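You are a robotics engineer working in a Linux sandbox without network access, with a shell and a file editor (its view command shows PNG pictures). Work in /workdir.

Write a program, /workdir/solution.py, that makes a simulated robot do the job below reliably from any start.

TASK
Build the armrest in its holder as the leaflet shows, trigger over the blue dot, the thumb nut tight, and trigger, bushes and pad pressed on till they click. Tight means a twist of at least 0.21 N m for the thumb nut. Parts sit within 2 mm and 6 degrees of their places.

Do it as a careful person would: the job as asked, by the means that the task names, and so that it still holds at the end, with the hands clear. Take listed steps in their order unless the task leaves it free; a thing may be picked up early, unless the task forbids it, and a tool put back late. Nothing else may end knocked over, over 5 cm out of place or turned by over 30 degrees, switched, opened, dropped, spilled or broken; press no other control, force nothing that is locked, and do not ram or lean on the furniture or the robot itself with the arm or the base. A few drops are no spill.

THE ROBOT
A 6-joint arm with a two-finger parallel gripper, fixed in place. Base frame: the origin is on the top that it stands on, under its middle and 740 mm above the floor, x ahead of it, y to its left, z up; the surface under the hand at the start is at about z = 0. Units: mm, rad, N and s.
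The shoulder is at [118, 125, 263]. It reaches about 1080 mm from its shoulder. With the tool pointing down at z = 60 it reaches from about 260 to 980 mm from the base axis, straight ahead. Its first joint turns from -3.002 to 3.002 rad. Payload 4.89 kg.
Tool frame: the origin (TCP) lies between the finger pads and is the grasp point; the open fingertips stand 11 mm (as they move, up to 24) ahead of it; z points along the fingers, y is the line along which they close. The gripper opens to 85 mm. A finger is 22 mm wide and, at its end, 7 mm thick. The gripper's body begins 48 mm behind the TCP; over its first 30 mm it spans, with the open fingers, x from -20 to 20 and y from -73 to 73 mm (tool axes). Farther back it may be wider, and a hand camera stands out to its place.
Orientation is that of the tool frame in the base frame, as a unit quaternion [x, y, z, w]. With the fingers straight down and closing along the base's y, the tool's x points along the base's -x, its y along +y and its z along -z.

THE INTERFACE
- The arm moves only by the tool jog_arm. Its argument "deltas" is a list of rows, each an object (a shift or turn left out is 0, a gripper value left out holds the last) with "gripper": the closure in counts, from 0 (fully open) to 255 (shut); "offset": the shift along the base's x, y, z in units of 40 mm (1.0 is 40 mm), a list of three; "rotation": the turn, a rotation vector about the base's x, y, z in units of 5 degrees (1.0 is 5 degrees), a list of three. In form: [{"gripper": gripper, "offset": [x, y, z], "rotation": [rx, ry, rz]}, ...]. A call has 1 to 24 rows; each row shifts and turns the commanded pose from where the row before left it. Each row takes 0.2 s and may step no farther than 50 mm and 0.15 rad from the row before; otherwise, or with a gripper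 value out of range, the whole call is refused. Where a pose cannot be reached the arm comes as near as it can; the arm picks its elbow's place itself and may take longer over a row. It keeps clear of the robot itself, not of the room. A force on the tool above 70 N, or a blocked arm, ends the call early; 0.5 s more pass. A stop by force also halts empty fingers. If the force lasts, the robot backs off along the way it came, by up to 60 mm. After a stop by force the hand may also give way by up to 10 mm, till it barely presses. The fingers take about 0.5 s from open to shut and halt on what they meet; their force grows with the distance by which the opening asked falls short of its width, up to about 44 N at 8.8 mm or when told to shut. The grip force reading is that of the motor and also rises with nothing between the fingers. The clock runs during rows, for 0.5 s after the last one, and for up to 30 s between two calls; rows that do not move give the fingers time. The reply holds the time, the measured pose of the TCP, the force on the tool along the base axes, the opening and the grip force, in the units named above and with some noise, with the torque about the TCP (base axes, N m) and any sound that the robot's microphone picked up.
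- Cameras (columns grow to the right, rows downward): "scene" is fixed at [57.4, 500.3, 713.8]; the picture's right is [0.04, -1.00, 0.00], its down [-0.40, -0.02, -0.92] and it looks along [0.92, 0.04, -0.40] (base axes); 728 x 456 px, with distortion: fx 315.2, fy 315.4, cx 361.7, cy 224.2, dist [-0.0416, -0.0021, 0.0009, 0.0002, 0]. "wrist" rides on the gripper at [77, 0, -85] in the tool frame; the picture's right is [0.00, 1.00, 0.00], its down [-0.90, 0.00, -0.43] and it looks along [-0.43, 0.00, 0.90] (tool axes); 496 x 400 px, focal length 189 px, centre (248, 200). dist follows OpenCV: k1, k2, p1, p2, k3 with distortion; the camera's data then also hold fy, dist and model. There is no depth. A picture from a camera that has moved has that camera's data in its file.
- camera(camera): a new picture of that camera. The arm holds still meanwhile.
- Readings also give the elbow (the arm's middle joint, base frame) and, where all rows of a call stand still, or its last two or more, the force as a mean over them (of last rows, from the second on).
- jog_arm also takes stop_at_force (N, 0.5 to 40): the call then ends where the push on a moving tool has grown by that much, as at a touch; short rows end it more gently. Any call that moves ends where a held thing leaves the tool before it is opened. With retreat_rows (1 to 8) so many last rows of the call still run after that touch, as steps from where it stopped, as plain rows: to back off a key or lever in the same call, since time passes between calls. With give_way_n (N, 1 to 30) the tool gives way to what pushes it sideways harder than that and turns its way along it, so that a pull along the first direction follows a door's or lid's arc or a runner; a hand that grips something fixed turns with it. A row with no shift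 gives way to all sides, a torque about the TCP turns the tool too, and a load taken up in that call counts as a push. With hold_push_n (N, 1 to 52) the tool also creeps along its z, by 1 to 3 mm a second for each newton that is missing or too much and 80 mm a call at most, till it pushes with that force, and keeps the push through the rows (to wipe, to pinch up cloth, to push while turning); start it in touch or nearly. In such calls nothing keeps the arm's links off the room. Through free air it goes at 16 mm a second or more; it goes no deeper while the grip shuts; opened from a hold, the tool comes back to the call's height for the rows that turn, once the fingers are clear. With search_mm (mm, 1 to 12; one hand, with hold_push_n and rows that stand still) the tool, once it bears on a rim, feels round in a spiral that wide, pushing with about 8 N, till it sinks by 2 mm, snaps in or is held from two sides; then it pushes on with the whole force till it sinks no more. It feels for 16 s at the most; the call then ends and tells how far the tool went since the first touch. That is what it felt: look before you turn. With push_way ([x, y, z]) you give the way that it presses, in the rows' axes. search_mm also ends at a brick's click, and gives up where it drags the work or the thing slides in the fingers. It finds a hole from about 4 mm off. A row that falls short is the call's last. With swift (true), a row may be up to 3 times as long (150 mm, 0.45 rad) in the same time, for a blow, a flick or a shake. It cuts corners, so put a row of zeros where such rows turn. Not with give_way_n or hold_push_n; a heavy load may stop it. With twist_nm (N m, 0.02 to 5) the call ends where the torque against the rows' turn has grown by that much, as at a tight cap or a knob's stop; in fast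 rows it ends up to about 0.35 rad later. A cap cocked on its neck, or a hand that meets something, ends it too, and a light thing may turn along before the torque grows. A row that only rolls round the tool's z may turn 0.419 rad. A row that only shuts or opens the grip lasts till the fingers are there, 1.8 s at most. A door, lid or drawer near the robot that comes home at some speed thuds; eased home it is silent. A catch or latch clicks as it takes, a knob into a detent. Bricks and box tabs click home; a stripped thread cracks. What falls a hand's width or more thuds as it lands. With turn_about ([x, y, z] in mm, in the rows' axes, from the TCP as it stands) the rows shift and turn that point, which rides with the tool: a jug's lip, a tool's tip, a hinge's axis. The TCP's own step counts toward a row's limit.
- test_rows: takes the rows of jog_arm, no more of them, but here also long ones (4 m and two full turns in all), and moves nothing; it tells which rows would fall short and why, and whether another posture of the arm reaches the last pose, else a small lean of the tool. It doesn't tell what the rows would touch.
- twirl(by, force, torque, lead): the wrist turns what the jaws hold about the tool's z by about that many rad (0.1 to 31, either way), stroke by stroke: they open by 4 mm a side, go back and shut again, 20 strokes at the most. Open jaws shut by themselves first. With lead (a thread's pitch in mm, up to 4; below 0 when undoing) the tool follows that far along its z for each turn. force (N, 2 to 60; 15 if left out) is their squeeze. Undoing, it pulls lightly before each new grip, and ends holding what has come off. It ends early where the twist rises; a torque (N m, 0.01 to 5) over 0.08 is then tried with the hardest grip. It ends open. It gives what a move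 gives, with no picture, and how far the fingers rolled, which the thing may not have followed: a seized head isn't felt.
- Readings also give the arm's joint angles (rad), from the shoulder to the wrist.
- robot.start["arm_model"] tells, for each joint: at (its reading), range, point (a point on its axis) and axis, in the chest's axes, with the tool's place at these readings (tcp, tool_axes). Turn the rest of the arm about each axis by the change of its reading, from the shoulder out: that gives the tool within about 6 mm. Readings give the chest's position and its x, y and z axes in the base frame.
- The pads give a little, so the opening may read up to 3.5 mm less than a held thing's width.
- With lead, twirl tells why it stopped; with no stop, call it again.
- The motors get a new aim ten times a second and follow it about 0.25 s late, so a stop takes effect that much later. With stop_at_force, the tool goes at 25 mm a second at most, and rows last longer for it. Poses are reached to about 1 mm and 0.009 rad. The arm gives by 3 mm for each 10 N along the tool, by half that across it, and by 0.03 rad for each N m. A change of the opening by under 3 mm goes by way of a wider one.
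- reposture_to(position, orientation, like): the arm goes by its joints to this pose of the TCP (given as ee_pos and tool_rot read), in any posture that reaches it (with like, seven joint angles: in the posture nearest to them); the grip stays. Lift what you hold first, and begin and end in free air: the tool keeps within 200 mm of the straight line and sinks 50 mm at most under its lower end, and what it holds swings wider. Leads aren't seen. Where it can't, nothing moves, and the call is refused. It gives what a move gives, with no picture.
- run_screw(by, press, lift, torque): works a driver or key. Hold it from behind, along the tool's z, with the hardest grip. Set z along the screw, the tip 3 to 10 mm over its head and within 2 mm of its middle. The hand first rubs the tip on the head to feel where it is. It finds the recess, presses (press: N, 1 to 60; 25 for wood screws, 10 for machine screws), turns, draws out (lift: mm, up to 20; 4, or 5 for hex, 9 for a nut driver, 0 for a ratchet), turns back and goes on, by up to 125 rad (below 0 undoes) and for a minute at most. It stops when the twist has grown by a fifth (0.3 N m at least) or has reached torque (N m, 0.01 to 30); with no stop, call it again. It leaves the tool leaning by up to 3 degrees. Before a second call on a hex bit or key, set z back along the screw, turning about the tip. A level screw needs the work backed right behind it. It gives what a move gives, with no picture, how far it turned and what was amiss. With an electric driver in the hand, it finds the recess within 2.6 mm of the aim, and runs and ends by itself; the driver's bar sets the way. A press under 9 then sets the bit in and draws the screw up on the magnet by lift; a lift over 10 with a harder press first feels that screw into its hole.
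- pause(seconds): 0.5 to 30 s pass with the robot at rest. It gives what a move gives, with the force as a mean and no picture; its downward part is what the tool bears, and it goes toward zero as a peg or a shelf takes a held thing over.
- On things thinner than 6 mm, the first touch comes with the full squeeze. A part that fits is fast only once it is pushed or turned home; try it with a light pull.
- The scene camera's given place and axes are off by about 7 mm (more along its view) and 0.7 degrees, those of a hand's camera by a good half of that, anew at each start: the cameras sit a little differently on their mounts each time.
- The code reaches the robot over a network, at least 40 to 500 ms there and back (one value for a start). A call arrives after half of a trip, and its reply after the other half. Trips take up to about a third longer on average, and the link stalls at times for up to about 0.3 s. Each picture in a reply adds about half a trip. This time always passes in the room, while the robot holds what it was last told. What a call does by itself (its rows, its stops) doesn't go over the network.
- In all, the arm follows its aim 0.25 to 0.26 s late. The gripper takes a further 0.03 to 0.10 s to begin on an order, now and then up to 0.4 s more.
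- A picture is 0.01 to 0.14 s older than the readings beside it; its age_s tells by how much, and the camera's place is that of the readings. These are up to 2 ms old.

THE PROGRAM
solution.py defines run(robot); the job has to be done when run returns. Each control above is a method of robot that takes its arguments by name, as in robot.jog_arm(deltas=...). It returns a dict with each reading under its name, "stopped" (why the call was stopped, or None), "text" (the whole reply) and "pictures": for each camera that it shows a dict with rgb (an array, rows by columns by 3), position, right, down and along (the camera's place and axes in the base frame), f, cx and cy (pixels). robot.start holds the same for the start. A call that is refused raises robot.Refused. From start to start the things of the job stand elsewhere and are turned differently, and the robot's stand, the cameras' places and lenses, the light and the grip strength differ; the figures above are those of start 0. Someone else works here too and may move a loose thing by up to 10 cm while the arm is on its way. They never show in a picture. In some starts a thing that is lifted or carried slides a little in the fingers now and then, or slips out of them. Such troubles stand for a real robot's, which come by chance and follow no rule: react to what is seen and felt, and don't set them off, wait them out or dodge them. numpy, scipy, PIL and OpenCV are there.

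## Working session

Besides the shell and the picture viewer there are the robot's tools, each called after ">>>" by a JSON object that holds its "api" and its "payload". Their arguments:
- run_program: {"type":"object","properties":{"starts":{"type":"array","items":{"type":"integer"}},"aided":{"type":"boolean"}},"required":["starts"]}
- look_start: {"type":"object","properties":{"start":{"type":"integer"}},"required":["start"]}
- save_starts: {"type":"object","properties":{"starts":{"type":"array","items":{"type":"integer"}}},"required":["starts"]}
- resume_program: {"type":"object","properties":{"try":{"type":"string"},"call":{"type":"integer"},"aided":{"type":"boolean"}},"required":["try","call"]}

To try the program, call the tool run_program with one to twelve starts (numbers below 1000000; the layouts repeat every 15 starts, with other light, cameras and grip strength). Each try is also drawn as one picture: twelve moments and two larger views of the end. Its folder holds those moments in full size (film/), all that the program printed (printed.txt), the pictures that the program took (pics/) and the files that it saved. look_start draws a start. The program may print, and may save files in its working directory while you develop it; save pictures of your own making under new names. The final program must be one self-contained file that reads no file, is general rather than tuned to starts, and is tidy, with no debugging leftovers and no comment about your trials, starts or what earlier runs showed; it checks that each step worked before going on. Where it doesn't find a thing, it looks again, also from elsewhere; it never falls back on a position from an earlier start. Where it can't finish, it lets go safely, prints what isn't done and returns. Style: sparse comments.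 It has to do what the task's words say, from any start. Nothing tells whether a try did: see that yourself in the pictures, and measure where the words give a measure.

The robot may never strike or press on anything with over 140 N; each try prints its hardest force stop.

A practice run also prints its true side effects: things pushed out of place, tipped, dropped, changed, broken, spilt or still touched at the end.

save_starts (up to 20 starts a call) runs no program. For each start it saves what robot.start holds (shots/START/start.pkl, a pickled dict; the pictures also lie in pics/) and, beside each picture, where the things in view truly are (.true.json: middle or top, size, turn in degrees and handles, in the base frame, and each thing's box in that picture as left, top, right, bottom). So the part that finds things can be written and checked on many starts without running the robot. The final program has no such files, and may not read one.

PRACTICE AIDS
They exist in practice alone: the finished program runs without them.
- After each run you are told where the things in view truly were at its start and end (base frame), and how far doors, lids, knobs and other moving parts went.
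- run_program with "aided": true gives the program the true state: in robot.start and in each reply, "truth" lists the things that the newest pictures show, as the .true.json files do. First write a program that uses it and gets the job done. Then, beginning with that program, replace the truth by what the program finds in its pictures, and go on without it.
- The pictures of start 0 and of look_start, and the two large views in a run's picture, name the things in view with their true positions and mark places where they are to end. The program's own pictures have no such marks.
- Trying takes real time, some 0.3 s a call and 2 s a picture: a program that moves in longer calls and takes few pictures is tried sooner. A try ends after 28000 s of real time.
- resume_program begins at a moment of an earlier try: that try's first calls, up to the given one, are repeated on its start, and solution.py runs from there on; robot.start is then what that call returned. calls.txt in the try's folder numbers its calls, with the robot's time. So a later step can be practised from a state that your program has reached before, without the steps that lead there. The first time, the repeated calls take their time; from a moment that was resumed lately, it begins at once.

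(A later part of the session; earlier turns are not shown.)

```bash
cd /workdir/dev; cat run1.py | head -120; cat lg.sh; (time timeout 500 python3 q3.py 15 17 26) 2>&1 | tail -50
```

```text
_RESUME=None
def _desc(a):
    if isinstance(a,Thing): return f'<{a.kind.name} {pp(a.pose)}>'
    if isinstance(a,Kind): return a.name
    if isinstance(a,Seat): return f'seat({a.kind.name},{a.x})'
    if isinstance(a,Plan):
        g=a.grip; s=a.start@g.pose; e=a.goal@g.pose
        ln=lambda T: round(np.degrees(np.arccos(np.clip(-T[2,2],-1,1))))
        return f'Plan(c{a.cost:.1f} w{g.width} pt{g.point.tolist()} tcp{np.round(g.pose[:3,3],1).tolist()} lean{ln(s)}/{ln(e)} open{a.opening}/{a.release} goal{pp(a.goal)})'
    if isinstance(a,np.ndarray): return pp(a) if a.shape==(4,4) else str(np.round(a,1).tolist()) if a.size<7 else f'arr{a.shape}'
    if isinstance(a,(list,tuple)): return f'[{len(a)}]' if len(a)>3 or any(isinstance(x,View) for x in a) else '['+','.join(_desc(x) for x in a)+']'
    if isinstance(a,(float,np.floating)): return f'{a:.2f}'
    if isinstance(a,(int,bool,str,np.bool_)) or a is None: return str(a)
    return type(a).__name__
_DEPTH=[0]
def _trace(owner,name,after=None,quiet=False):
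    f=getattr(owner,name) if not isinstance(owner,dict) else owner[name]
    def g(*a,**k):
        args=a[1:] if not isinstance(owner,dict) else a
        if not quiet: log('  '*_DEPTH[0]+f'> {name}',' '.join(_desc(x) for x in args))
        _DEPTH[0]+=1; t0=_tm.process_time()
        try: r=f(*a,**k)
        except Setback as e:
            _DEPTH[0]-=1; log('  '*_DEPTH[0]+f'! {name} SETBACK {e}'); raise
        except Exception as e:
            _DEPTH[0]-=1
            if not getattr(e,'seen',0): e.seen=1; log('!! BUG',_tb.format_exc()); print('BUG',name,repr(e)[:100])
            raise
        _DEPTH[0]-=1
        x=after(r,*a) if after else ''
        log('  '*_DEPTH[0]+f'< {name}',_desc(r),x or '',f'cpu{_tm.process_time()-t0:.0f}')
        return r
    if isinstance(owner,dict): owner[name]=g
    else: setattr(owner,name,g)
def _n(w): return '%03d'%w.arm.robot.n
def _a_recog(r,w,t,*a):
    views=_LAST[0]
    overlay([t],views,f'o{_n(w)}_recog',w.room.things); return _desc(t)+f' support {edge_support(t,views,w.room.things):.2f}'
def _a_load(r,w):
    t,h=w.load; overlay([t],[r],f'o{_n(w)}_load',w.room.things); return f'held {pp(h)} nominal {pp(inverse(w.plan.grip.pose))} support {edge_support(t,[r],w.room.things):.2f}'
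def _a_sits(r,w,t,seat,*a):
    overlay([t],_LAST[0],f'o{_n(w)}_sits',w.room.things); return _desc(t)+' off'+str(np.round(t.middle-apply(w.place_of(seat),t.shape.middle),1).tolist())+f' support {edge_support(t,_LAST[0],w.room.things):.2f}'
_LAST=[None]
def _a_around(r,*a): _LAST[0]=r
def _a_survey(r,w):
    log('walls',w.room.walls,'lens',w.lens.correction[:3,3])
    for t in w.room.things: log('   ',_desc(t))
def _a_step(r,w,seat):
    print(f'{seat.kind.name}@{w.arm.reply["clock"]:.0f}',end=' ')
for _nm in 'draw_in push study take put_down set_aside clear_way seek insert feel_in press_home tighten try_step recover clear_site let_go lose undone comes_free turn_back'.split():
    if hasattr(Job,_nm): _trace(Job,_nm)
_trace(Job,'recognise',_a_recog,True); _trace(Finder,'search',None,True); _trace(Job,'check_load',_a_load,True); _trace(Job,'sits',_a_sits); _trace(Job,'survey',_a_survey)
_trace(Job,'look_around',_a_around,True); _trace(Job,'plan_build',None,True); _trace(Job,'height',None,True)
_trace(Job,'follow',lambda r,w,b,*a:_desc(b),True); _trace(Job,'find_dot',lambda r,w,*a:f'{w.dot_seen} '+_desc(w.room.one(HOLDER)),True)
_trace(globals(),'plan_aside',None,True)
_do=Job.do_step
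def _do_step(w,seat):
    w.arm.rest(1); p,w.plan=w.plan,None; todo=w.to_do; w.to_do=[LEAFLET_STEPS.index(s) for s in todo]; la=w.lost_at; w.lost_at={}
    gs,w.goes=w.goes,None; dn=w.done; w.done=[(t,LEAFLET_STEPS.index(s)) for t,s in dn]
    checkpoint(w,seat.kind.name); w.to_do=todo; w.plan=p; w.lost_at=la; w.goes=gs; w.done=dn
    _do(w,seat); _a_step(None,w,seat)
Job.do_step=_do_step
_run=run
def run(robot):
    try:
        if _RESUME and robot.start.get("clock",1)>0:
            w=restore(_RESUME,robot); w.to_do=[LEAFLET_STEPS[i] for i in w.to_do]; w.goes=collections.Counter(); w.disturbed=w.touched=False; w.gripped=None
            w.done=[(t,LEAFLET_STEPS[i]) for t,i in getattr(w,'done',[])]
            Job.survey=lambda s:None; fd=Job.find_dot; Job.find_dot=lambda s,v: v and fd(s,v)
            Job.__new__=staticmethod(lambda c,*a:w); Job.__init__=lambda s,r:None
            _run(w.robot)
        else: _run(Logged(robot))
    except TimeUp: print('TIME UP')
    except Exception:
        log(_tb.format_exc()); print(_tb.format_exc()[-600:])
    print('cpu',round(_tm.process_time()))
#!/bin/bash
f=$(ls -d /workdir/runs/$1* | tail -1)/log.txt
grep -v -e 'camera wrist' -e '< look_around' -e '< let_go' -e '> let_go' -e '< take None' -e '< put_down None' $f | sed -e 's/| *joints allow[^|]*//; s/joints allow[^|]*//; s/STOP stopped in row \([0-9]*\): the force on the tool changed[^|]*/STOPF\1/; s/, /,/g; s/stop_at_force/saf/; s/mean force:/mF/; s/^ *//; s/-\?0\.0\([],]\)/0\1/g; s/\([0-9]\)\.0\([],]\)/\1\2/g; s/ cpu0$//; s/ | *$//; s/ gf0\.[0-9]//; s/ | mF \[[^]]*\]//; s/up\[0,0\]+//g; s/  */ /g; s/^\(#[0-9]*\) /\1 /' | cut -c1-${2:-200}
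0 36s aside(arm pad c1 [521. 336.   0.]) aside(sleeve c9 [309. 208.   0.]) column:0 sleeve:1 trigger:0 ball pl:6 ball pl:1 glide r:1 aside(swivel plate c23 [281. 422.  18.]) aside(swivel plate c11 [313. 214.  16.]) swivel :0 washer:2 aside(thumb nut c9 [490. 486.   3.]) thumb n:0 pad bus:0 pad bus:0 arm pad:0
2 23s aside(thumb nut c1 [418. 434.   0.]) aside(sleeve c1 [592. 402.   0.]) push(arm pad [-115.  -33.    4.] lean45) aside(arm pad c6 [328. 284.   0.]) column:8 sleeve:1 trigger:0 ball pl:1 ball pl:1 glide r:1 swivel :0 washer:1 thumb n:0 pad bus:0 pad bus:0 arm pad:0
11 13s aside(pad bush c0 [ 126. -602.    0.]) column:0 sleeve:1 trigger:3 ball pl:1 ball pl:1 glide r:1 swivel :0 washer:1 thumb n:0 pad bus:3 pad bus:0 aside(arm pad c5 [  66. -602.    0.]) arm pad:1

real	1m13.134s
user	1m19.396s
sys	0m2.086s
```

>>> {"api": "run_program", "payload": {"starts": [90,77,71,72,73,74,76,78,79,81]}}

```text
start 90: the program ran to its end; ended at 1201 s after 606 calls; force stops 0; side effects: none; picture: runs/032_start90/film.png
truly, at the start (base frame, mm): armrest column middle [901.0, -75.0, 60.0], turned 26.0 degrees; armrest sleeve middle [1112.0, 74.0, 68.0], turned -68.0 degrees; ball plunger middle [732.0, 157.0, 8.0], turned 80.0 degrees; ball plunger middle [724.0, 32.0, 20.0], turned -9.0 degrees; glide ring middle [504.0, 111.0, 26.0], turned -176.0 degrees; swivel plate middle [722.0, -80.0, 17.0], turned -176.0 degrees; steel washer middle [689.0, 49.0, 25.0], turned -176.0 degrees; height trigger middle [603.0, 164.0, 22.0], turned -91.0 degrees; thumb nut middle [731.0, 216.0, 13.0], turned -147.0 degrees; pad bush middle [498.0, -84.0, 20.0], turned -13.0 degrees; pad bush middle [687.0, 221.0, 8.0], turned 150.0 degrees; soft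 arm pad middle [909.0, 195.0, 24.0], turned -75.0 degrees; grease tin middle [370.0, -230.0, 36.0], turned 180.0 degrees
truly, at the end (base frame, mm): armrest column middle [810.0, 160.0, 68.0], turned -1.0 degrees; armrest sleeve middle [834.0, 159.0, 113.0], turned 179.0 degrees; soft arm pad middle [810.0, 159.0, 170.0], turned -1.0 degrees; small parts board middle [600.0, 38.0, 15.0], turned -176.0 degrees; sleeve board middle [1048.0, 109.0, 19.0], turned -175.0 degrees; leaflet middle [788.0, -231.0, 133.0], turned -180.0 degrees
column@352 sleeve@405 trigger@451 ball plunger@557 ball plunger@655 glide ring@698 swivel plate@744 washer@800 thumb nut@1063 pad bush@1111 pad bush@1153 arm pad@1200 The armrest is built.
cpu 128

start 77: the program ran to its end; ended at 852 s after 451 calls; force stops 0; side effects: none; picture: runs/032_start77/film.png
truly, at the start (base frame, mm): armrest column middle [810.0, 75.0, 11.0], turned 86.0 degrees; armrest sleeve middle [908.0, 149.0, 69.0], turned -158.0 degrees; ball plunger middle [718.0, 108.0, 8.0], turned 42.0 degrees; ball plunger middle [684.0, 202.0, 8.0], turned -35.0 degrees; glide ring middle [448.0, 93.0, 26.0], turned -171.0 degrees; swivel plate middle [790.0, -83.0, 9.0], turned -173.0 degrees; steel washer middle [637.0, 48.0, 25.0], turned -171.0 degrees; height trigger middle [545.0, -54.0, 34.0], turned -23.0 degrees; thumb nut middle [754.0, 153.0, 14.0], turned 81.0 degrees; pad bush middle [488.0, 211.0, 8.0], turned -2.0 degrees; pad bush middle [730.0, 45.0, 8.0], turned -127.0 degrees; soft arm pad middle [1077.0, 294.0, 23.0], turned -41.0 degrees; grease tin middle [370.0, -230.0, 36.0], turned 180.0 degrees; leaflet middle [897.0, -230.0, 133.0], turned -179.0 degrees
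truly, at the end (base frame, mm): armrest column middle [810.0, 160.0, 68.0], turned 0.0 degrees; armrest sleeve middle [833.0, 160.0, 113.0], turned 180.0 degrees; ball plunger middle [781.0, 159.0, 143.0], turned 60.0 degrees; ball plunger middle [1123.0, 490.0, 6.0], turned 93.0 degrees; glide ring middle [448.0, 93.0, 26.0], turned -171.0 degrees; swivel plate middle [790.0, -83.0, 9.0], turned -173.0 degrees; steel washer middle [637.0, 48.0, 25.0], turned -171.0 degrees; height trigger middle [889.0, 160.0, 132.0], turned 1.0 degrees; pad bush middle [488.0, 211.0, 8.0], turned -2.0 degrees; pad bush middle [730.0, 45.0, 8.0], turned -127.0 degrees; sleeve board middle [1030.0, 151.0, 19.0], turned 177.0 degrees
column@445 sleeve@513 trigger@558 ball plunger@605 Stopped: the hand cannot get at the ball plunger. Not built in: ball plunger, glide ring, swivel plate, washer, thumb nut, pad bush, pad bush, arm pad
cpu 159

start 71: the program ran to its end; ended at 1014 s after 509 calls; force stops 0; side effects: none; picture: runs/032_start71/film.png
truly, at the start (base frame, mm): armrest column middle [420.0, 49.0, 72.0], turned 140.0 degrees; armrest sleeve middle [451.0, -192.0, 56.0], turned 54.0 degrees; ball plunger middle [220.0, -475.0, 8.0], turned 88.0 degrees; ball plunger middle [458.0, -687.0, 20.0], turned -52.0 degrees; glide ring middle [328.0, -662.0, 26.0], turned -89.0 degrees; swivel plate middle [513.0, -475.0, 21.0], turned 120.0 degrees; steel washer middle [398.0, -481.0, 25.0], turned -89.0 degrees; height trigger middle [362.0, -329.0, 22.0], turned -16.0 degrees; thumb nut middle [417.0, -737.0, 6.0], turned -152.0 degrees; pad bush middle [283.0, -625.0, 15.0], turned -16.0 degrees; pad bush middle [294.0, -401.0, 16.0],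 turned -53.0 degrees; soft arm pad middle [312.0, 42.0, 27.0], turned -86.0 degrees; leaflet middle [679.0, -340.0, 133.0], turned -90.0 degrees; sleeve board middle [353.0, -37.0, 19.0], turned -103.0 degrees; spares carton middle [680.0, 100.0, 35.0], turned -86.0 degrees
truly, at the end (base frame, mm): armrest sleeve middle [290.0, -317.0, 113.0], turned -90.0 degrees; soft arm pad middle [290.0, -341.0, 170.0], turned 90.0 degrees; small parts board middle [406.0, -571.0, 15.0], turned -89.0 degrees
column@223 sleeve@280 trigger@337 ball plunger@397 ball plunger@440 glide ring@486 swivel plate@530 washer@594 thumb nut@786 pad bush@839 pad bush@886 arm pad@1013 The armrest is built.
cpu 90

start 72: the program ran to its end; ended at 1156 s after 574 calls; force stops 0; side effects: none; picture: runs/032_start72/film.png
truly, at the start (base frame, mm): armrest column middle [1097.0, 166.0, 72.0], turned 85.0 degrees; armrest sleeve middle [810.0, 91.0, 56.0], turned 55.0 degrees; ball plunger middle [555.0, -21.0, 20.0], turned -61.0 degrees; ball plunger middle [790.0, -1.0, 8.0], turned 172.0 degrees; glide ring middle [497.0, 172.0, 26.0], turned 178.0 degrees; swivel plate middle [660.0, 268.0, 9.0], turned -60.0 degrees; steel washer middle [674.0, 91.0, 25.0], turned 178.0 degrees; height trigger middle [612.0, 138.0, 34.0], turned -180.0 degrees; pad bush middle [494.0, 296.0, 8.0], turned -73.0 degrees; pad bush middle [505.0, 224.0, 8.0], turned 172.0 degrees; soft arm pad middle [1038.0, 311.0, 21.0], turned -163.0 degrees; small parts board middle [584.0, 89.0, 15.0], turned 178.0 degrees
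truly, at the end (base frame, mm): armrest column middle [810.0, 210.0, 68.0], turned 0.0 degrees; armrest sleeve middle [833.0, 210.0, 113.0], turned -180.0 degrees; soft arm pad middle [809.0, 210.0, 170.0], turned 180.0 degrees; small parts board middle [584.0, 89.0, 15.0], turned 178.0 degrees; sleeve board middle [1066.0, 165.0, 19.0], turned -176.0 degrees; leaflet middle [717.0, -147.0, 133.0], turned -180.0 degrees
column@412 sleeve@466 trigger@512 ball plunger@627 ball plunger@675 glide ring@717 swivel plate@760 washer@809 thumb nut@1008 pad bush@1059 pad bush@1105 arm pad@1155 The armrest is built.
cpu 130

start 73: the program ran to its end; ended at 2124 s after 964 calls; force stops 0; side effects: none; picture: runs/032_start73/film.png
truly, at the start (base frame, mm): armrest column middle [803.0, 78.0, 60.0], turned -130.0 degrees; armrest sleeve middle [1121.0, 136.0, 68.0], turned -78.0 degrees; ball plunger middle [547.0, 75.0, 20.0], turned 171.0 degrees; ball plunger middle [626.0, 79.0, 20.0], turned -110.0 degrees; glide ring middle [499.0, 214.0, 26.0], turned 175.0 degrees; swivel plate middle [911.0, 49.0, 9.0], turned 83.0 degrees; steel washer middle [672.0, 124.0, 25.0], turned 175.0 degrees; height trigger middle [450.0, 231.0, 22.0], turned 37.0 degrees; thumb nut middle [910.0, 212.0, 12.0], turned -33.0 degrees; pad bush middle [734.0, 180.0, 8.0], turned -121.0 degrees; pad bush middle [576.0, 263.0, 8.0], turned -104.0 degrees; soft arm pad middle [811.0, 331.0, 19.0], turned -178.0 degrees; grease tin middle [420.0, -130.0, 36.0], turned 180.0 degrees; small parts board middle [582.0, 127.0, 15.0], turned 175.0 degrees; leaflet middle [860.0, -129.0, 133.0], turned 180.0 degrees
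truly, at the end (base frame, mm): armrest column middle [860.0, 260.0, 68.0], turned 180.0 degrees; armrest sleeve middle [883.0, 259.0, 113.0], turned 180.0 degrees; soft arm pad middle [860.0, 260.0, 170.0], turned 180.0 degrees; sleeve board middle [1122.0, 214.0, 19.0], turned -180.0 degrees; small parts board middle [581.0, 127.0, 15.0], turned 175.0 degrees; leaflet middle [860.0, -132.0, 133.0], turned -179.0 degrees
column@1279 sleeve@1350 trigger@1395 ball plunger@1460 ball plunger@1627 glide ring@1669 swivel plate@1714 washer@1776 thumb nut@1998 pad bush@2038 pad bush@2082 arm pad@2123 The armrest is built.
cpu 485

start 74: the program ran to its end; ended at 947 s after 477 calls; force stops 0; side effects: none; picture: runs/032_start74/film.png
truly, at the start (base frame, mm): armrest column middle [1120.0, 115.0, 72.0], turned 75.0 degrees; armrest sleeve middle [1098.0, -95.0, 68.0], turned 95.0 degrees; ball plunger middle [730.0, 123.0, 8.0], turned 81.0 degrees; ball plunger middle [814.0, -22.0, 8.0], turned 4.0 degrees; glide ring middle [446.0, 56.0, 26.0], turned 179.0 degrees; swivel plate middle [532.0, -101.0, 33.0], turned 179.0 degrees; steel washer middle [624.0, -24.0, 25.0], turned 179.0 degrees; height trigger middle [888.0, -77.0, 22.0], turned -151.0 degrees; thumb nut middle [508.0, -175.0, 6.0], turned 162.0 degrees; pad bush middle [578.0, 137.0, 8.0], turned -136.0 degrees; pad bush middle [577.0, -161.0, 8.0], turned 18.0 degrees; soft arm pad middle [1005.0, 125.0, 26.0], turned -114.0 degrees; small parts board middle [534.0, -26.0, 15.0], turned 179.0 degrees; grease tin middle [370.0, -330.0, 36.0], turned 180.0 degrees; leaflet middle [685.0, -310.0, 133.0], turned -179.0 degrees
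truly, at the end (base frame, mm): armrest column middle [810.0, 60.0, 68.0], turned 0.0 degrees; armrest sleeve middle [834.0, 60.0, 113.0], turned 180.0 degrees; swivel plate middle [810.0, 59.0, 157.0], turned 180.0 degrees; soft arm pad middle [810.0, 59.0, 170.0], turned 179.0 degrees; sleeve board middle [1070.0, 10.0, 19.0], turned -179.0 degrees; small parts board middle [534.0, -26.0, 15.0], turned 179.0 degrees; leaflet middle [685.0, -310.0, 133.0], turned -179.0 degrees
column@231 sleeve@284 trigger@327 ball plunger@402 ball plunger@471 glide ring@513 swivel plate@555 washer@596 thumb nut@797 pad bush@841 pad bush@886 arm pad@946 The armrest is built.
cpu 73

start 76: the program ran to its end; ended at 1020 s after 503 calls; force stops 0; side effects: none; picture: runs/032_start76/film.png
truly, at the start (base frame, mm): armrest column middle [865.0, -39.0, 60.0], turned 6.0 degrees; armrest sleeve middle [1067.0, 175.0, 56.0], turned 171.0 degrees; ball plunger middle [691.0, -123.0, 8.0], turned -6.0 degrees; ball plunger middle [462.0, 156.0, 8.0], turned -121.0 degrees; glide ring middle [480.0, 95.0, 26.0], turned -180.0 degrees; swivel plate middle [394.0, 15.0, 16.0], turned 154.0 degrees; steel washer middle [660.0, 20.0, 25.0], turned -180.0 degrees; height trigger middle [720.0, 35.0, 8.0], turned 80.0 degrees; thumb nut middle [573.0, 150.0, 6.0], turned -124.0 degrees; pad bush middle [497.0, -91.0, 20.0], turned -38.0 degrees; pad bush middle [720.0, -72.0, 8.0], turned 115.0 degrees; soft arm pad middle [1080.0, -23.0, 27.0], turned -61.0 degrees; small parts board middle [570.0, 15.0, 15.0], turned -180.0 degrees; grease tin middle [370.0, -280.0, 36.0], turned 180.0 degrees
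truly, at the end (base frame, mm): armrest column middle [810.0, 110.0, 68.0], turned 0.0 degrees; armrest sleeve middle [833.0, 110.0, 113.0], turned -179.0 degrees; swivel plate middle [810.0, 110.0, 157.0], turned -179.0 degrees; soft arm pad middle [810.0, 110.0, 170.0], turned 0.0 degrees; sleeve board middle [1010.0, 20.0, 19.0], turned -178.0 degrees; small parts board middle [570.0, 15.0, 15.0], turned -180.0 degrees; leaflet middle [824.0, -258.0, 133.0], turned -179.0 degrees
column@216 sleeve@276 trigger@363 ball plunger@410 ball plunger@475 glide ring@540 swivel plate@597 washer@640 thumb nut@886 pad bush@932 pad bush@974 arm pad@1019 The armrest is built.
cpu 86

start 78: the program ran to its end; ended at 1105 s after 557 calls; force stops 0; side effects: none; picture: runs/032_start78/film.png
truly, at the start (base frame, mm): armrest column middle [770.0, 138.0, 72.0], turned 152.0 degrees; armrest sleeve middle [930.0, 196.0, 68.0], turned 66.0 degrees; ball plunger middle [547.0, 100.0, 16.0], turned 140.0 degrees; ball plunger middle [491.0, 96.0, 16.0], turned 115.0 degrees; glide ring middle [329.0, -139.0, 26.0], turned -140.0 degrees; swivel plate middle [586.0, 56.0, 9.0], turned -141.0 degrees; steel washer middle [515.0, -81.0, 25.0], turned -140.0 degrees; height trigger middle [573.0, 260.0, 22.0], turned -82.0 degrees; thumb nut middle [563.0, -145.0, 18.0], turned 145.0 degrees; pad bush middle [394.0, -269.0, 20.0], turned 29.0 degrees; pad bush middle [213.0, -125.0, 8.0], turned 49.0 degrees; soft arm pad middle [709.0, 329.0, 23.0], turned 170.0 degrees; small parts board middle [449.0, -143.0, 15.0], turned -140.0 degrees; leaflet middle [751.0, -197.0, 133.0], turned -135.0 degrees
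truly, at the end (base frame, mm): armrest column middle [530.0, 120.0, 68.0], turned -135.0 degrees; armrest sleeve middle [548.0, 137.0, 113.0], turned -135.0 degrees; soft arm pad middle [531.0, 121.0, 170.0], turned -135.0 degrees; sleeve board middle [835.0, 233.0, 19.0], turned -124.0 degrees; small parts board middle [449.0, -142.0, 15.0], turned -140.0 degrees
column@304 sleeve@368 trigger@428 ball plunger@474 ball plunger@523 glide ring@570 swivel plate@622 washer@672 thumb nut@904 pad bush@997 pad bush@1045 arm pad@1103 The armrest is built.
cpu 86

start 79: the program ran to its end; ended at 1261 s after 619 calls; force stops 0; side effects: none; picture: runs/032_start79/film.png
truly, at the start (base frame, mm): armrest column middle [821.0, -634.0, 60.0], turned -104.0 degrees; armrest sleeve middle [681.0, -458.0, 56.0], turned -2.0 degrees; ball plunger middle [361.0, -244.0, 8.0], turned 72.0 degrees; ball plunger middle [598.0, -179.0, 20.0], turned -81.0 degrees; glide ring middle [528.0, -72.0, 26.0], turned 139.0 degrees; swivel plate middle [648.0, -77.0, 15.0], turned -61.0 degrees; steel washer middle [615.0, -247.0, 25.0], turned 139.0 degrees; height trigger middle [464.0, -184.0, 34.0], turned -172.0 degrees; thumb nut middle [856.0, -390.0, 6.0], turned 85.0 degrees; pad bush middle [557.0, -511.0, 8.0], turned 120.0 degrees; pad bush middle [548.0, -171.0, 20.0], turned 129.0 degrees; soft arm pad middle [1012.0, -412.0, 23.0], turned 69.0 degrees; grease tin middle [170.0, -353.0, 36.0], turned 135.0 degrees; leaflet middle [430.0, -588.0, 133.0], turned 133.0 degrees; small parts board middle [543.0, -191.0, 15.0], turned 139.0 degrees
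truly, at the end (base frame, mm): armrest column middle [757.0, -388.0, 68.0], turned -45.0 degrees; armrest sleeve middle [773.0, -405.0, 113.0], turned 136.0 degrees; soft arm pad middle [756.0, -389.0, 170.0], turned -45.0 degrees; sleeve board middle [962.0, -571.0, 19.0], turned 143.0 degrees; small parts board middle [543.0, -191.0, 15.0], turned 139.0 degrees; leaflet middle [430.0, -588.0, 133.0], turned 133.0 degrees
column@316 sleeve@436 trigger@490 ball plunger@543 ball plunger@590 glide ring@634 swivel plate@694 washer@810 thumb nut@1112 pad bush@1162 pad bush@1206 arm pad@1259 The armrest is built.
cpu 101

start 81: the program ran to its end; ended at 891 s after 463 calls; force stops 0; side effects: none; picture: runs/032_start81/film.png
truly, at the start (base frame, mm): armrest column middle [967.0, 56.0, 11.0], turned 17.0 degrees; armrest sleeve middle [1065.0, 170.0, 68.0], turned 148.0 degrees; ball plunger middle [714.0, -19.0, 8.0], turned 103.0 degrees; ball plunger middle [772.0, 290.0, 8.0], turned 159.0 degrees; glide ring middle [473.0, 157.0, 26.0], turned 174.0 degrees; swivel plate middle [677.0, 225.0, 16.0], turned -88.0 degrees; steel washer middle [645.0, 65.0, 25.0], turned 174.0 degrees; height trigger middle [459.0, 250.0, 22.0], turned 10.0 degrees; thumb nut middle [828.0, 2.0, 6.0], turned 13.0 degrees; pad bush middle [807.0, 133.0, 8.0], turned -29.0 degrees; pad bush middle [527.0, 54.0, 20.0], turned -119.0 degrees; soft arm pad middle [1012.0, 414.0, 23.0], turned 66.0 degrees; small parts board middle [555.0, 69.0, 15.0], turned 174.0 degrees
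truly, at the end (base frame, mm): armrest column middle [810.0, 210.0, 68.0], turned -180.0 degrees; armrest sleeve middle [833.0, 210.0, 113.0], turned -179.0 degrees; swivel plate middle [810.0, 209.0, 157.0], turned -180.0 degrees; soft arm pad middle [810.0, 209.0, 170.0], turned 0.0 degrees; sleeve board middle [1039.0, 265.0, 19.0], turned -168.0 degrees; small parts board middle [555.0, 69.0, 15.0], turned 174.0 degrees; leaflet middle [823.0, -181.0, 133.0], turned 179.0 degrees
column@228 sleeve@279 trigger@323 ball plunger@390 ball plunger@432 glide ring@473 swivel plate@519 washer@559 thumb nut@755 pad bush@803 pad bush@847 arm pad@889 The armrest is built.
cpu 73
```

```bash
cd /workdir; cp -r src src_032; for s in 90 71 72 73 74 76 78 79 81 77; do echo "== $s"; f=runs/032_start$s/log.txt; grep -o -i "heard:[^|]*\|left the tool\|rose to the torque[^|]*\|SETBACK.*\|BUG.*" $f | sort | uniq -c | sort -rn | cut -c1-150; done
```

```text
== 90
      4 heard: snap
      1 rose to the torque asked for 
      1 rose to the torque asked for
== 71
      4 heard: snap
      2 SETBACK the fingers met something on the way to the arm pad
      1 rose to the torque asked for 
      1 rose to the torque asked for
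== 72
      4 heard: snap
      4 SETBACK the column is not where it was
      2 SETBACK the ball plunger slipped out of the fingers
      2 SETBACK the arm was stopped on its way: stopped in row 2: the held thing left the tool; the commanded pose is now the measured one
      1 rose to the torque asked for 
      1 rose to the torque asked for
      1 left the tool
== 73
      4 heard: snap
      4 SETBACK the column slipped out of the fingers
      4 SETBACK the column is not where it was
      3 left the tool
      2 heard: thud
      2 SETBACK the column is not to be found
      2 SETBACK the ball plunger slipped out of the fingers
      1 rose to the torque asked for 
      1 rose to the torque asked for
== 74
      4 heard: snap
      1 rose to the torque asked for 
      1 rose to the torque asked for
== 76
      4 heard: snap
      1 rose to the torque asked for 
      1 rose to the torque asked for
== 78
      4 heard: snap
      1 rose to the torque asked for 
      1 rose to the torque asked for
== 79
      4 heard: snap
      3 left the tool
      3 SETBACK the thumb nut slipped out of the fingers
      2 SETBACK the washer slipped out of the fingers
      2 SETBACK the sleeve slipped out of the fingers
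      2 SETBACK the arm was stopped on its way: stopped in row 1: the held thing left the tool; the commanded pose is now the measured one
      1 rose to the torque asked for 
      1 rose to the torque asked for
      1 heard: thud
== 81
      4 heard: snap
      1 rose to the torque asked for 
      1 rose to the torque asked for
== 77
      8 SETBACK the hand cannot get at the ball plunger
      2 SETBACK the fingers missed the ball plunger
      2 SETBACK the ball plunger slipped out of the fingers
      1 left the tool
      1 heard: thud
      1 heard: snap
```

```bash
cd /workdir; dev/lg.sh 032_start77 170 | awk '/seat\(ball plunger/{f=1} f' | tail -150 | head -130
```

```text
> push <ball plunger [1126.19,490.92,8.84] up[0,0]- yaw25.5> None
< push False 
< set_aside False cpu1
! try_step SETBACK the hand cannot get at the ball plunger
> recover 
< recover None 
> try_step seat(ball plunger,28.0)
> study <ball plunger [1126.19,490.92,8.84] up[0,0]- yaw25.5>
#418 1r d=[1.1,0.2,-0.2] g0 -> t788.5 p[1017.8,396.3,172.7] F[0.2,-0.4,0] w85.1 
#420 24r d=[-25.3,44.5,0] g0 -> t794.0 p[992.7,440.7,174] F[-0.3,-0.4,-0.3] w85.1 
#421 2r d=[-2.3,3.6,0.1] g0 -> t795.0 p[990.7,444.8,173.1] F[-0.1,-0.6,-0.7] w85.1 
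< search [<ball plunger [1125.68,490.81,9.34] up[0,0]- yaw52.1>,0.88] 
< recognise [2] <ball plunger [1125.77,490.85,9.3] up[0,0]- yaw23.9> support 0.76 cpu1
< study [2] cpu1
< plan_build None 
> set_aside <ball plunger [1125.77,490.85,9.3] up[0,0]- yaw23.9> [2]
< plan_aside None cpu1
> clear_way <ball plunger [1125.77,490.85,9.3] up[0,0]- yaw23.9> [1125.8,490.8,1.7] function 0
< clear_way False 
> push <ball plunger [1125.77,490.85,9.3] up[0,0]- yaw23.9> None
< push False 
> clear_way <ball plunger [1125.77,490.85,9.3] up[0,0]- yaw23.9> [1125.8,490.8,1.7] function 0
< clear_way False 
> push <ball plunger [1125.77,490.85,9.3] up[0,0]- yaw23.9> None
< push False 
< set_aside False cpu1
! try_step SETBACK the hand cannot get at the ball plunger
> recover 
< recover None 
> try_step seat(ball plunger,28.0)
> study <ball plunger [1125.77,490.85,9.3] up[0,0]- yaw23.9>
#423 1r d=[-0.9,-0.5,0.2] g0 -> t797.5 p[989.6,443.2,173.5] F[0.3,0.5,-0.3] w85.1 
#425 24r d=[25.9,-43.3,-0.3] g0 -> t803.0 p[1016.1,400.2,172.9] F[-0.4,0.8,0.6] w85.1 
#426 2r d=[2,-3.7,0.1] g0 -> t804.1 p[1017.7,396.8,173.2] F[0.3,0.1,-0.1] w85.1 
< search [<ball plunger [1126.05,490.84,9.19] up[0,0]- yaw22.7>,0.93] 
< recognise [2] <ball plunger [1126.05,490.84,9.19] up[0,0]- yaw22.7> support 0.78 cpu1
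< study [2] cpu1
< plan_build None 
> set_aside <ball plunger [1126.05,490.84,9.19] up[0,0]- yaw22.7> [2]
< plan_aside None cpu1
> clear_way <ball plunger [1126.05,490.84,9.19] up[0,0]- yaw22.7> [1126.1,490.8,1.5] function 0
< clear_way False 
> push <ball plunger [1126.05,490.84,9.19] up[0,0]- yaw22.7> None
< push False 
> clear_way <ball plunger [1126.05,490.84,9.19] up[0,0]- yaw22.7> [1126.1,490.8,1.5] function 0
< clear_way False 
> push <ball plunger [1126.05,490.84,9.19] up[0,0]- yaw22.7> None
< push False 
< set_aside False cpu1
! try_step SETBACK the hand cannot get at the ball plunger
> recover 
< recover None 
> try_step seat(ball plunger,28.0)
> study <ball plunger [1126.05,490.84,9.19] up[0,0]- yaw22.7>
#428 1r d=[0.1,-0.6,0] g0 -> t806.8 p[1017.9,396.4,173] F[0.3,-0.1,0.1] w85.1 
#430 24r d=[-25.5,44.3,0.1] g0 -> t812.4 p[993,440,173.2] F[0.2,1.2,-0.2] w85.1 
#431 2r d=[-2.3,3.6,0.1] g0 -> t813.4 p[990.2,444,174.1] F[-1,-0.5,0.4] w85.1 
< search [<ball plunger [1125.75,490.83,8.96] up[0,0]- yaw8.2>,0.84] 
< recognise [2] <ball plunger [1125.75,490.83,8.96] up[0,0]- yaw8.2> support 0.76 cpu1
< study [2] cpu1
< plan_build None 
> set_aside <ball plunger [1125.75,490.83,8.96] up[0,0]- yaw8.2> [2]
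< plan_aside None cpu1
> clear_way <ball plunger [1125.75,490.83,8.96] up[0,0]- yaw8.2> [1125.8,490.8,1.3] function 0
< clear_way False 
> push <ball plunger [1125.75,490.83,8.96] up[0,0]- yaw8.2> None
< push False 
> clear_way <ball plunger [1125.75,490.83,8.96] up[0,0]- yaw8.2> [1125.8,490.8,1.3] function 0
< clear_way False 
> push <ball plunger [1125.75,490.83,8.96] up[0,0]- yaw8.2> None
< push False 
< set_aside False cpu1
! try_step SETBACK the hand cannot get at the ball plunger
> recover 
< recover None 
> try_step seat(ball plunger,28.0)
> study <ball plunger [1125.75,490.83,8.96] up[0,0]- yaw8.2>
#433 1r d=[-0.5,0.2,-1.1] g0 -> t816.2 p[989.7,445,172.6] F[-0.4,0.5,0.1] w85.1 
#435 24r d=[25.8,-44.9,0.2] g0 -> t821.8 p[1015.1,399.6,173] F[0.7,-0.6,0.6] w85.1 
#436 2r d=[2,-3.9,0.1] g0 -> t822.8 p[1017,395.1,173.1] F[-0.1,0.4,-0.1] w85.1 
< search [<ball plunger [1126.23,490.72,8.84] up[0,0]- yaw104.6>,0.80] cpu3
< search [<ball plunger [1126.23,490.72,8.84] up[0,0]- yaw104.6>,0.80] cpu3
#438 7r d=[-63.4,50,-37.3] g0 -> t832.3 p[954,445.4,135.5] F[0.2,1.1,0.8] w85.1 
#440 2r d=[31.2,17.2,37.4] g0 -> t833.6 p[985.5,463.6,172.7] F[0.3,0.5,0.3] w85.1 
< search [<ball plunger [1129.71,491.18,5.83] up[-57.3,0]+ yaw-3.0>,0.82] 
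< recognise [4] <ball plunger [1129.71,491.18,5.83] up[-57.3,0]+ yaw-3.0> support 0.64 cpu8
< study [4] cpu8
< plan_build None 
> set_aside <ball plunger [1129.71,491.18,5.83] up[-57.3,0]+ yaw-3.0> [4]
< plan_aside None cpu1
> clear_way <ball plunger [1129.71,491.18,5.83] up[-57.3,0]+ yaw-3.0> [1122.1,491.2,5.8] function 0
< clear_way False 
> push <ball plunger [1129.71,491.18,5.83] up[-57.3,0]+ yaw-3.0> None
< push False 
> clear_way <ball plunger [1129.71,491.18,5.83] up[-57.3,0]+ yaw-3.0> [1122.1,491.2,5.8] function 0
< clear_way False 
> push <ball plunger [1129.71,491.18,5.83] up[-57.3,0]+ yaw-3.0> None
< push False 
< set_aside False cpu1
! try_step SETBACK the hand cannot get at the ball plunger
> recover 
< recover None 
> try_step seat(ball plunger,28.0)
> study <ball plunger [1129.71,491.18,5.83] up[-57.3,0]+ yaw-3.0>
#442 1r d=[-4.4,-0.5,4.8] g0 -> t836.6 p[981.2,462.3,177.4] F[0.1,-0.1,-0.4] w85.1 
#444 4r d=[32.5,-65.8,0.1] g0 -> t838.1 p[1013.8,395.9,178] F[0.3,0,-0.1] w85.1 
< search [<ball plunger [1125.29,490.52,9.24] up[0,0]- yaw6.1>,0.82] cpu2
< recognise [2] <ball plunger [1125.29,490.52,9.24] up[0,0]- yaw6.1> support 0.73 cpu2
< study [2] cpu2
< plan_build None 
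> set_aside <ball plunger [1125.29,490.52,9.24] up[0,0]- yaw6.1> [2]
< plan_aside None cpu1
> clear_way <ball plunger [1125.29,490.52,9.24] up[0,0]- yaw6.1> [1125.3,490.5,1.6] function 0
< clear_way False 
> push <ball plunger [1125.29,490.52,9.24] up[0,0]- yaw6.1> None
< push False 
> clear_way <ball plunger [1125.29,490.52,9.24] up[0,0]- yaw6.1> [1125.3,490.5,1.6] function 0
< clear_way False 
> push <ball plunger [1125.29,490.52,9.24] up[0,0]- yaw6.1> None
< push False 
< set_aside False cpu1
! try_step SETBACK the hand cannot get at the ball plunger
> recover 
< recover None 
> try_step seat(ball plunger,28.0)
> study <ball plunger [1125.29,490.52,9.24] up[0,0]- yaw6.1>
#446 1r d=[3.2,0,-4.7] g0 -> t842.1 p[1016.6,396.6,174.5] F[0.3,-0.2,0.5] w85.1 
#448 24r d=[-25.1,43.8,-1.3] g0 -> t847.6 p[990.5,440.6,172.2] F[0.4,0.2,0.1] w85.1 
#449 2r d=[-2.3,3.5,0] g0 -> t848.6 p[989.1,443.8,172.3] F[0,-0.5,0.5] w85.1 
< search [<ball plunger [1129.83,491.41,5.83] up[-57.3,-2]+ yaw-25.5>,0.83] cpu1
```

```bash
cd /workdir; dev/lg.sh 032_start77 190 | awk '/seat\(ball plunger,28/{f=1} f' | head -75
```

```text
> try_step seat(ball plunger,28.0)
> study <ball plunger [683.79,202.28,0.58] up[-0.7,-0.7]+ yaw98.9>
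#319 8r d=[-99.6,41.9,-134.8] g0 -> t608.8 p[652.6,185.1,47.4] F[-0.5,0.7,0.4] w84.9 
#321 13r d=[42.9,-4.6,7.6] g0 -> t612.1 p[695.3,179.4,55.7] F[0.3,0.6,0.4] w84.9 
< search [<ball plunger [683.51,201.98,-0.3] yaw75.0>,1.15] cpu1
< recognise [2] <ball plunger [683.76,201.87,0.69] up[-1.9,2.3]+ yaw99.2> support 0.70 cpu1
< study [2] cpu1
< plan_build Plan(c0.7 w12 pt[0,0,8] tcp[0,0,28.6] lean3/0 open30.0/30.0 goal[837.91,159.98,140.19] up[0,-0.4]+ yaw0.0) 
> take <ball plunger [683.76,201.87,0.69] up[-1.9,2.3]+ yaw99.2> Plan(c0.7 w12 pt[0,0,8] tcp[0,0,28.6] lean3/0 open30.0/30.0 goal[837.91,159.98,140.19] up[0,-0.4]+ yaw0.0) [2]
#323 10r d=[-14.1,24.6,11] g0 -> t615.9 p[681.7,204.2,66.1] F[0.7,0.6,-0.9] w84.9 
#324 1r d=[0,0,0] g164 -> t617.1 p[681.3,204.6,66.3] F[-0.7,-0.7,0.6] w30.4 
#326 2r d=[0.2,-0.9,-4.5] g164 -> t618.2 p[681.7,203.7,61.6] F[-0.2,0.7,-0.5] w30.4 
#327 6r d=[0.7,-1.1,-27.8] g164 {'saf': 6} -> t620.0 p[681.8,202,33.9] F[0.1,-0.8,-0.1] w30.4 
#328 2r d=[0.7,0.5,-2.1] g164 -> t621.0 p[682.6,202.7,31.9] F[0.3,-0.6,0.4] w30.4 
#329 1r d=[-0.1,-0.1,0] g164 -> t621.8 p[682.6,202.7,31.9] F[0.7,0.9,-0.2] w30.4 
#330 1r d=[0,-0.1,0] g164 -> t622.5 p[682.6,202.7,31.9] F[-0.3,0.7,-1] w30.4 
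#331 1r d=[0,0,0] g255 -> t623.5 p[682.7,202.6,31.9] F[-0.5,0.9,-0.4] w12.2 gf37.2 
#332 2r d=[0,0,0] g255 -> t624.5 p[682.7,202.6,31.9] F[0.2,0.5,0.2] w12.2 gf36.6 
> comes_free 25.00
#333 4r d=[0,0,25] g255 {'saf': 20} -> t626.1 p[682.5,202.2,56.9] F[-1.1,0.1,0.2] w12.2 gf36.6 
< comes_free True 
> draw_in 
< draw_in None 
> insert seat(ball plunger,28.0)
#334 13r d=[155.1,-42.8,143.2] g255 -> t629.4 p[837.1,160.3,200.6] F[-0.4,0,-0.6] w12.2 gf36.8 
< check_load View held [0.2,-0.02,33.36] up[0,0]- yaw-180.0 nominal [0,0,28.6] up[0,0]- yaw180.0 support 0.38
< follow None <sleeve [810.79,160.31,56.68] up[-0.3,-0.4]+ yaw0.2>
#336 3r d=[0.8,-1,-11.9] g255 -> t630.8 p[838.6,158.7,188.2] F[0.8,-0.5,-0.3] w12.2 gf36.6 
< check_load View held [0.24,-0.03,33.4] up[0.1,0]- yaw180.0 nominal [0,0,28.6] up[0,0]- yaw180.0 support 0.42
< follow None <sleeve [810.85,160.35,56.7] up[-0.3,-0.3]+ yaw-0.0>
#338 2r d=[-0.6,0.6,-3.4] g255 -> t632.0 p[838.3,159.6,185.1] F[-0.8,-1,0.1] w12.2 gf36.5 
#339 1r d=[-0.1,-0.1,-0.2] g255 -> t632.8 p[838.4,159.7,185.2] F[-0.3,-0.8,-0.4] w12.2 gf36.5 
#340 1r d=[-0.1,-0.1,-0.1] g255 -> t633.5 p[837.3,159.2,184.9] F[0.8,-0.1,0.5] w12.2 gf37.3 
> feel_in seat(ball plunger,28.0) 5.00
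< height 13.81 
#341 3r d=[0,0,-8.8] g255 {'saf': 4} -> t634.7 p[837.3,159.4,175.7] F[0.4,0.1,0.7] w12.2 gf36.9 
< height 4.61 
< height 4.61 
< feel_in True 
< insert None 
#342 1r d=[0,0,0] g164 -> t635.7 p[837.4,159.4,175.6] F[-0.3,-0.2,0] w30.3 
#343 3r d=[-0.1,-0.2,35] g164 -> t636.9 p[837.8,158.9,211.6] F[-0.5,0,0.1] w30.3 
> sits <ball plunger [837.52,159.9,139.76] up[0,-0.2]+ yaw-0.2> seat(ball plunger,28.0)
#344 1r d=[0,0,0] g0 -> t638.0 p[837.8,158.8,211.7] F[0.9,-0.4,-0.7] w85.0 
#345 2r d=[34.6,0.6,-29.4] g0 -> t639.2 p[872.2,159.2,182.8] F[0.2,0.5,0.7] w85.0 
#347 24r d=[-64.3,-17.1,-0.5] g0 -> t644.8 p[809,143.2,182.8] F[-1.2,0,0.1] w85.0 
< follow None <sleeve [809.91,160.45,56.65] up[-0.1,-0.3]+ yaw-0.1>
< sits False <ball plunger [837.06,160.18,138.81] up[0,-0.2]+ yaw-0.3> off[-0.7,0.2,3.8] support 0.38
< try_step None cpu2
> try_step seat(ball plunger,28.0)
> undone <ball plunger [837.06,160.18,138.81] up[0,-0.2]+ yaw-0.3> seat(ball plunger,28.0)
< undone False 
> study <ball plunger [837.06,160.18,138.81] up[0,-0.2]+ yaw-0.3>
#349 1r d=[-2.4,-0.7,3.2] g0 -> t646.0 p[805.5,141.8,185.2] F[0.7,0.6,0.1] w85.0 
#351 18r d=[36.3,-27.6,-14.8] g0 -> t650.4 p[841.3,114,169.4] F[0.1,-0.6,-0.2] w85.0 
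< search [<ball plunger [836.52,161.18,143.55] up[24.7,-23.2]+ yaw64.6>,0.81] cpu3
< search [<ball plunger [836.6,161.32,143.52] up[24.2,-24.7]+ yaw68.7>,0.81] cpu4
#353 18r d=[-41.2,19.1,3.3] g0 -> t663.2 p[800.7,133.1,173.6] F[-0.6,0.7,-0.5] w85.0 
#355 20r d=[38.7,10.5,27.2] g0 -> t668.0 p[838.9,143.4,200.8] F[0.6,0.1,-0.5] w85.0 
< search [<ball plunger [836.62,161.26,143.11] up[24.5,-24.6]+ yaw-172.2>,0.89] cpu3
< recognise [4] <ball plunger [836.62,161.26,143.11] up[24.5,-24.6]+ yaw-172.2> support 0.69 cpu13
< study [4] cpu13
< plan_build Plan(c6.9 w12 pt[0,0,8] tcp[-4.8,0,31.3] lean7/30 open30.0/30.0 goal[837.79,160,139.99] up[-0.1,-0.3]+ yaw-0.1) cpu1
> take <ball plunger [836.62,161.26,143.11] up[24.5,-24.6]+ yaw-172.2> Plan(c6.9 w12 pt[0,0,8] tcp[-4.8,0,31.3] lean7/30 open30.0/30.0 goal[837.79,160,139.99] up[-0.1,-0.3]+ yaw-0.1) [4]
#357 11r d=[11.1,3.6,7.4] g0 -> t676.4 p[850.6,146.8,207.9] F[0,0.7,-0.7] w85.0 
#358 1r d=[0,0,0] g164 -> t677.6 p[850.5,146.7,207.6] F[0,0.1,-0.4] w30.1 
#360 2r d=[-1,0.8,-4.4] g164 -> t678.7 p[850,148.1,203.1] F[0.5,-0.1,0.5] w30.1 
#361 6r d=[-3,1.9,-27.6] g164 {'saf': 6} -> t680.5 p[846.3,149.6,176] F[0.5,0.1,-0.1] w30.1 
#362 2r d=[0.5,0.6,-2.5] g164 -> t681.5 p[847.1,150.5,173.7] F[0.3,0.3,-0.2] w30.1 
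#363 1r d=[-0.2,-0.2,-0.1] g164 -> t682.2 p[846.3,149.8,173.7] F[0.3,1.4,0.5] w30.1 
#364 1r d=[0.2,0.1,-0.1] g164 -> t683.0 p[846.3,149.9,173.7] F[0,0.3,-0.3] w30.1 
#365 1r d=[0,0,0] g255 -> t684.2 p[847.1,150,176.5] F[-0.4,0.4,4.4] w0.1 gf26.6 
#366 2r d=[0,0,0] g255 -> t685.2 p[847.1,150,176.5] F[0.6,0.3,5.2] w0.1 gf26.8 
#367 1r d=[0,0,0] g164 -> t686.6 p[847.3,149.9,176.6] F[0,-0.4,0.2] w30.0 
#368 3r d=[2.6,-2.9,31.6] g164 -> t687.7 p[849.4,147.3,204.6] F[-0.8,0.3,0.7] w30.0 
```

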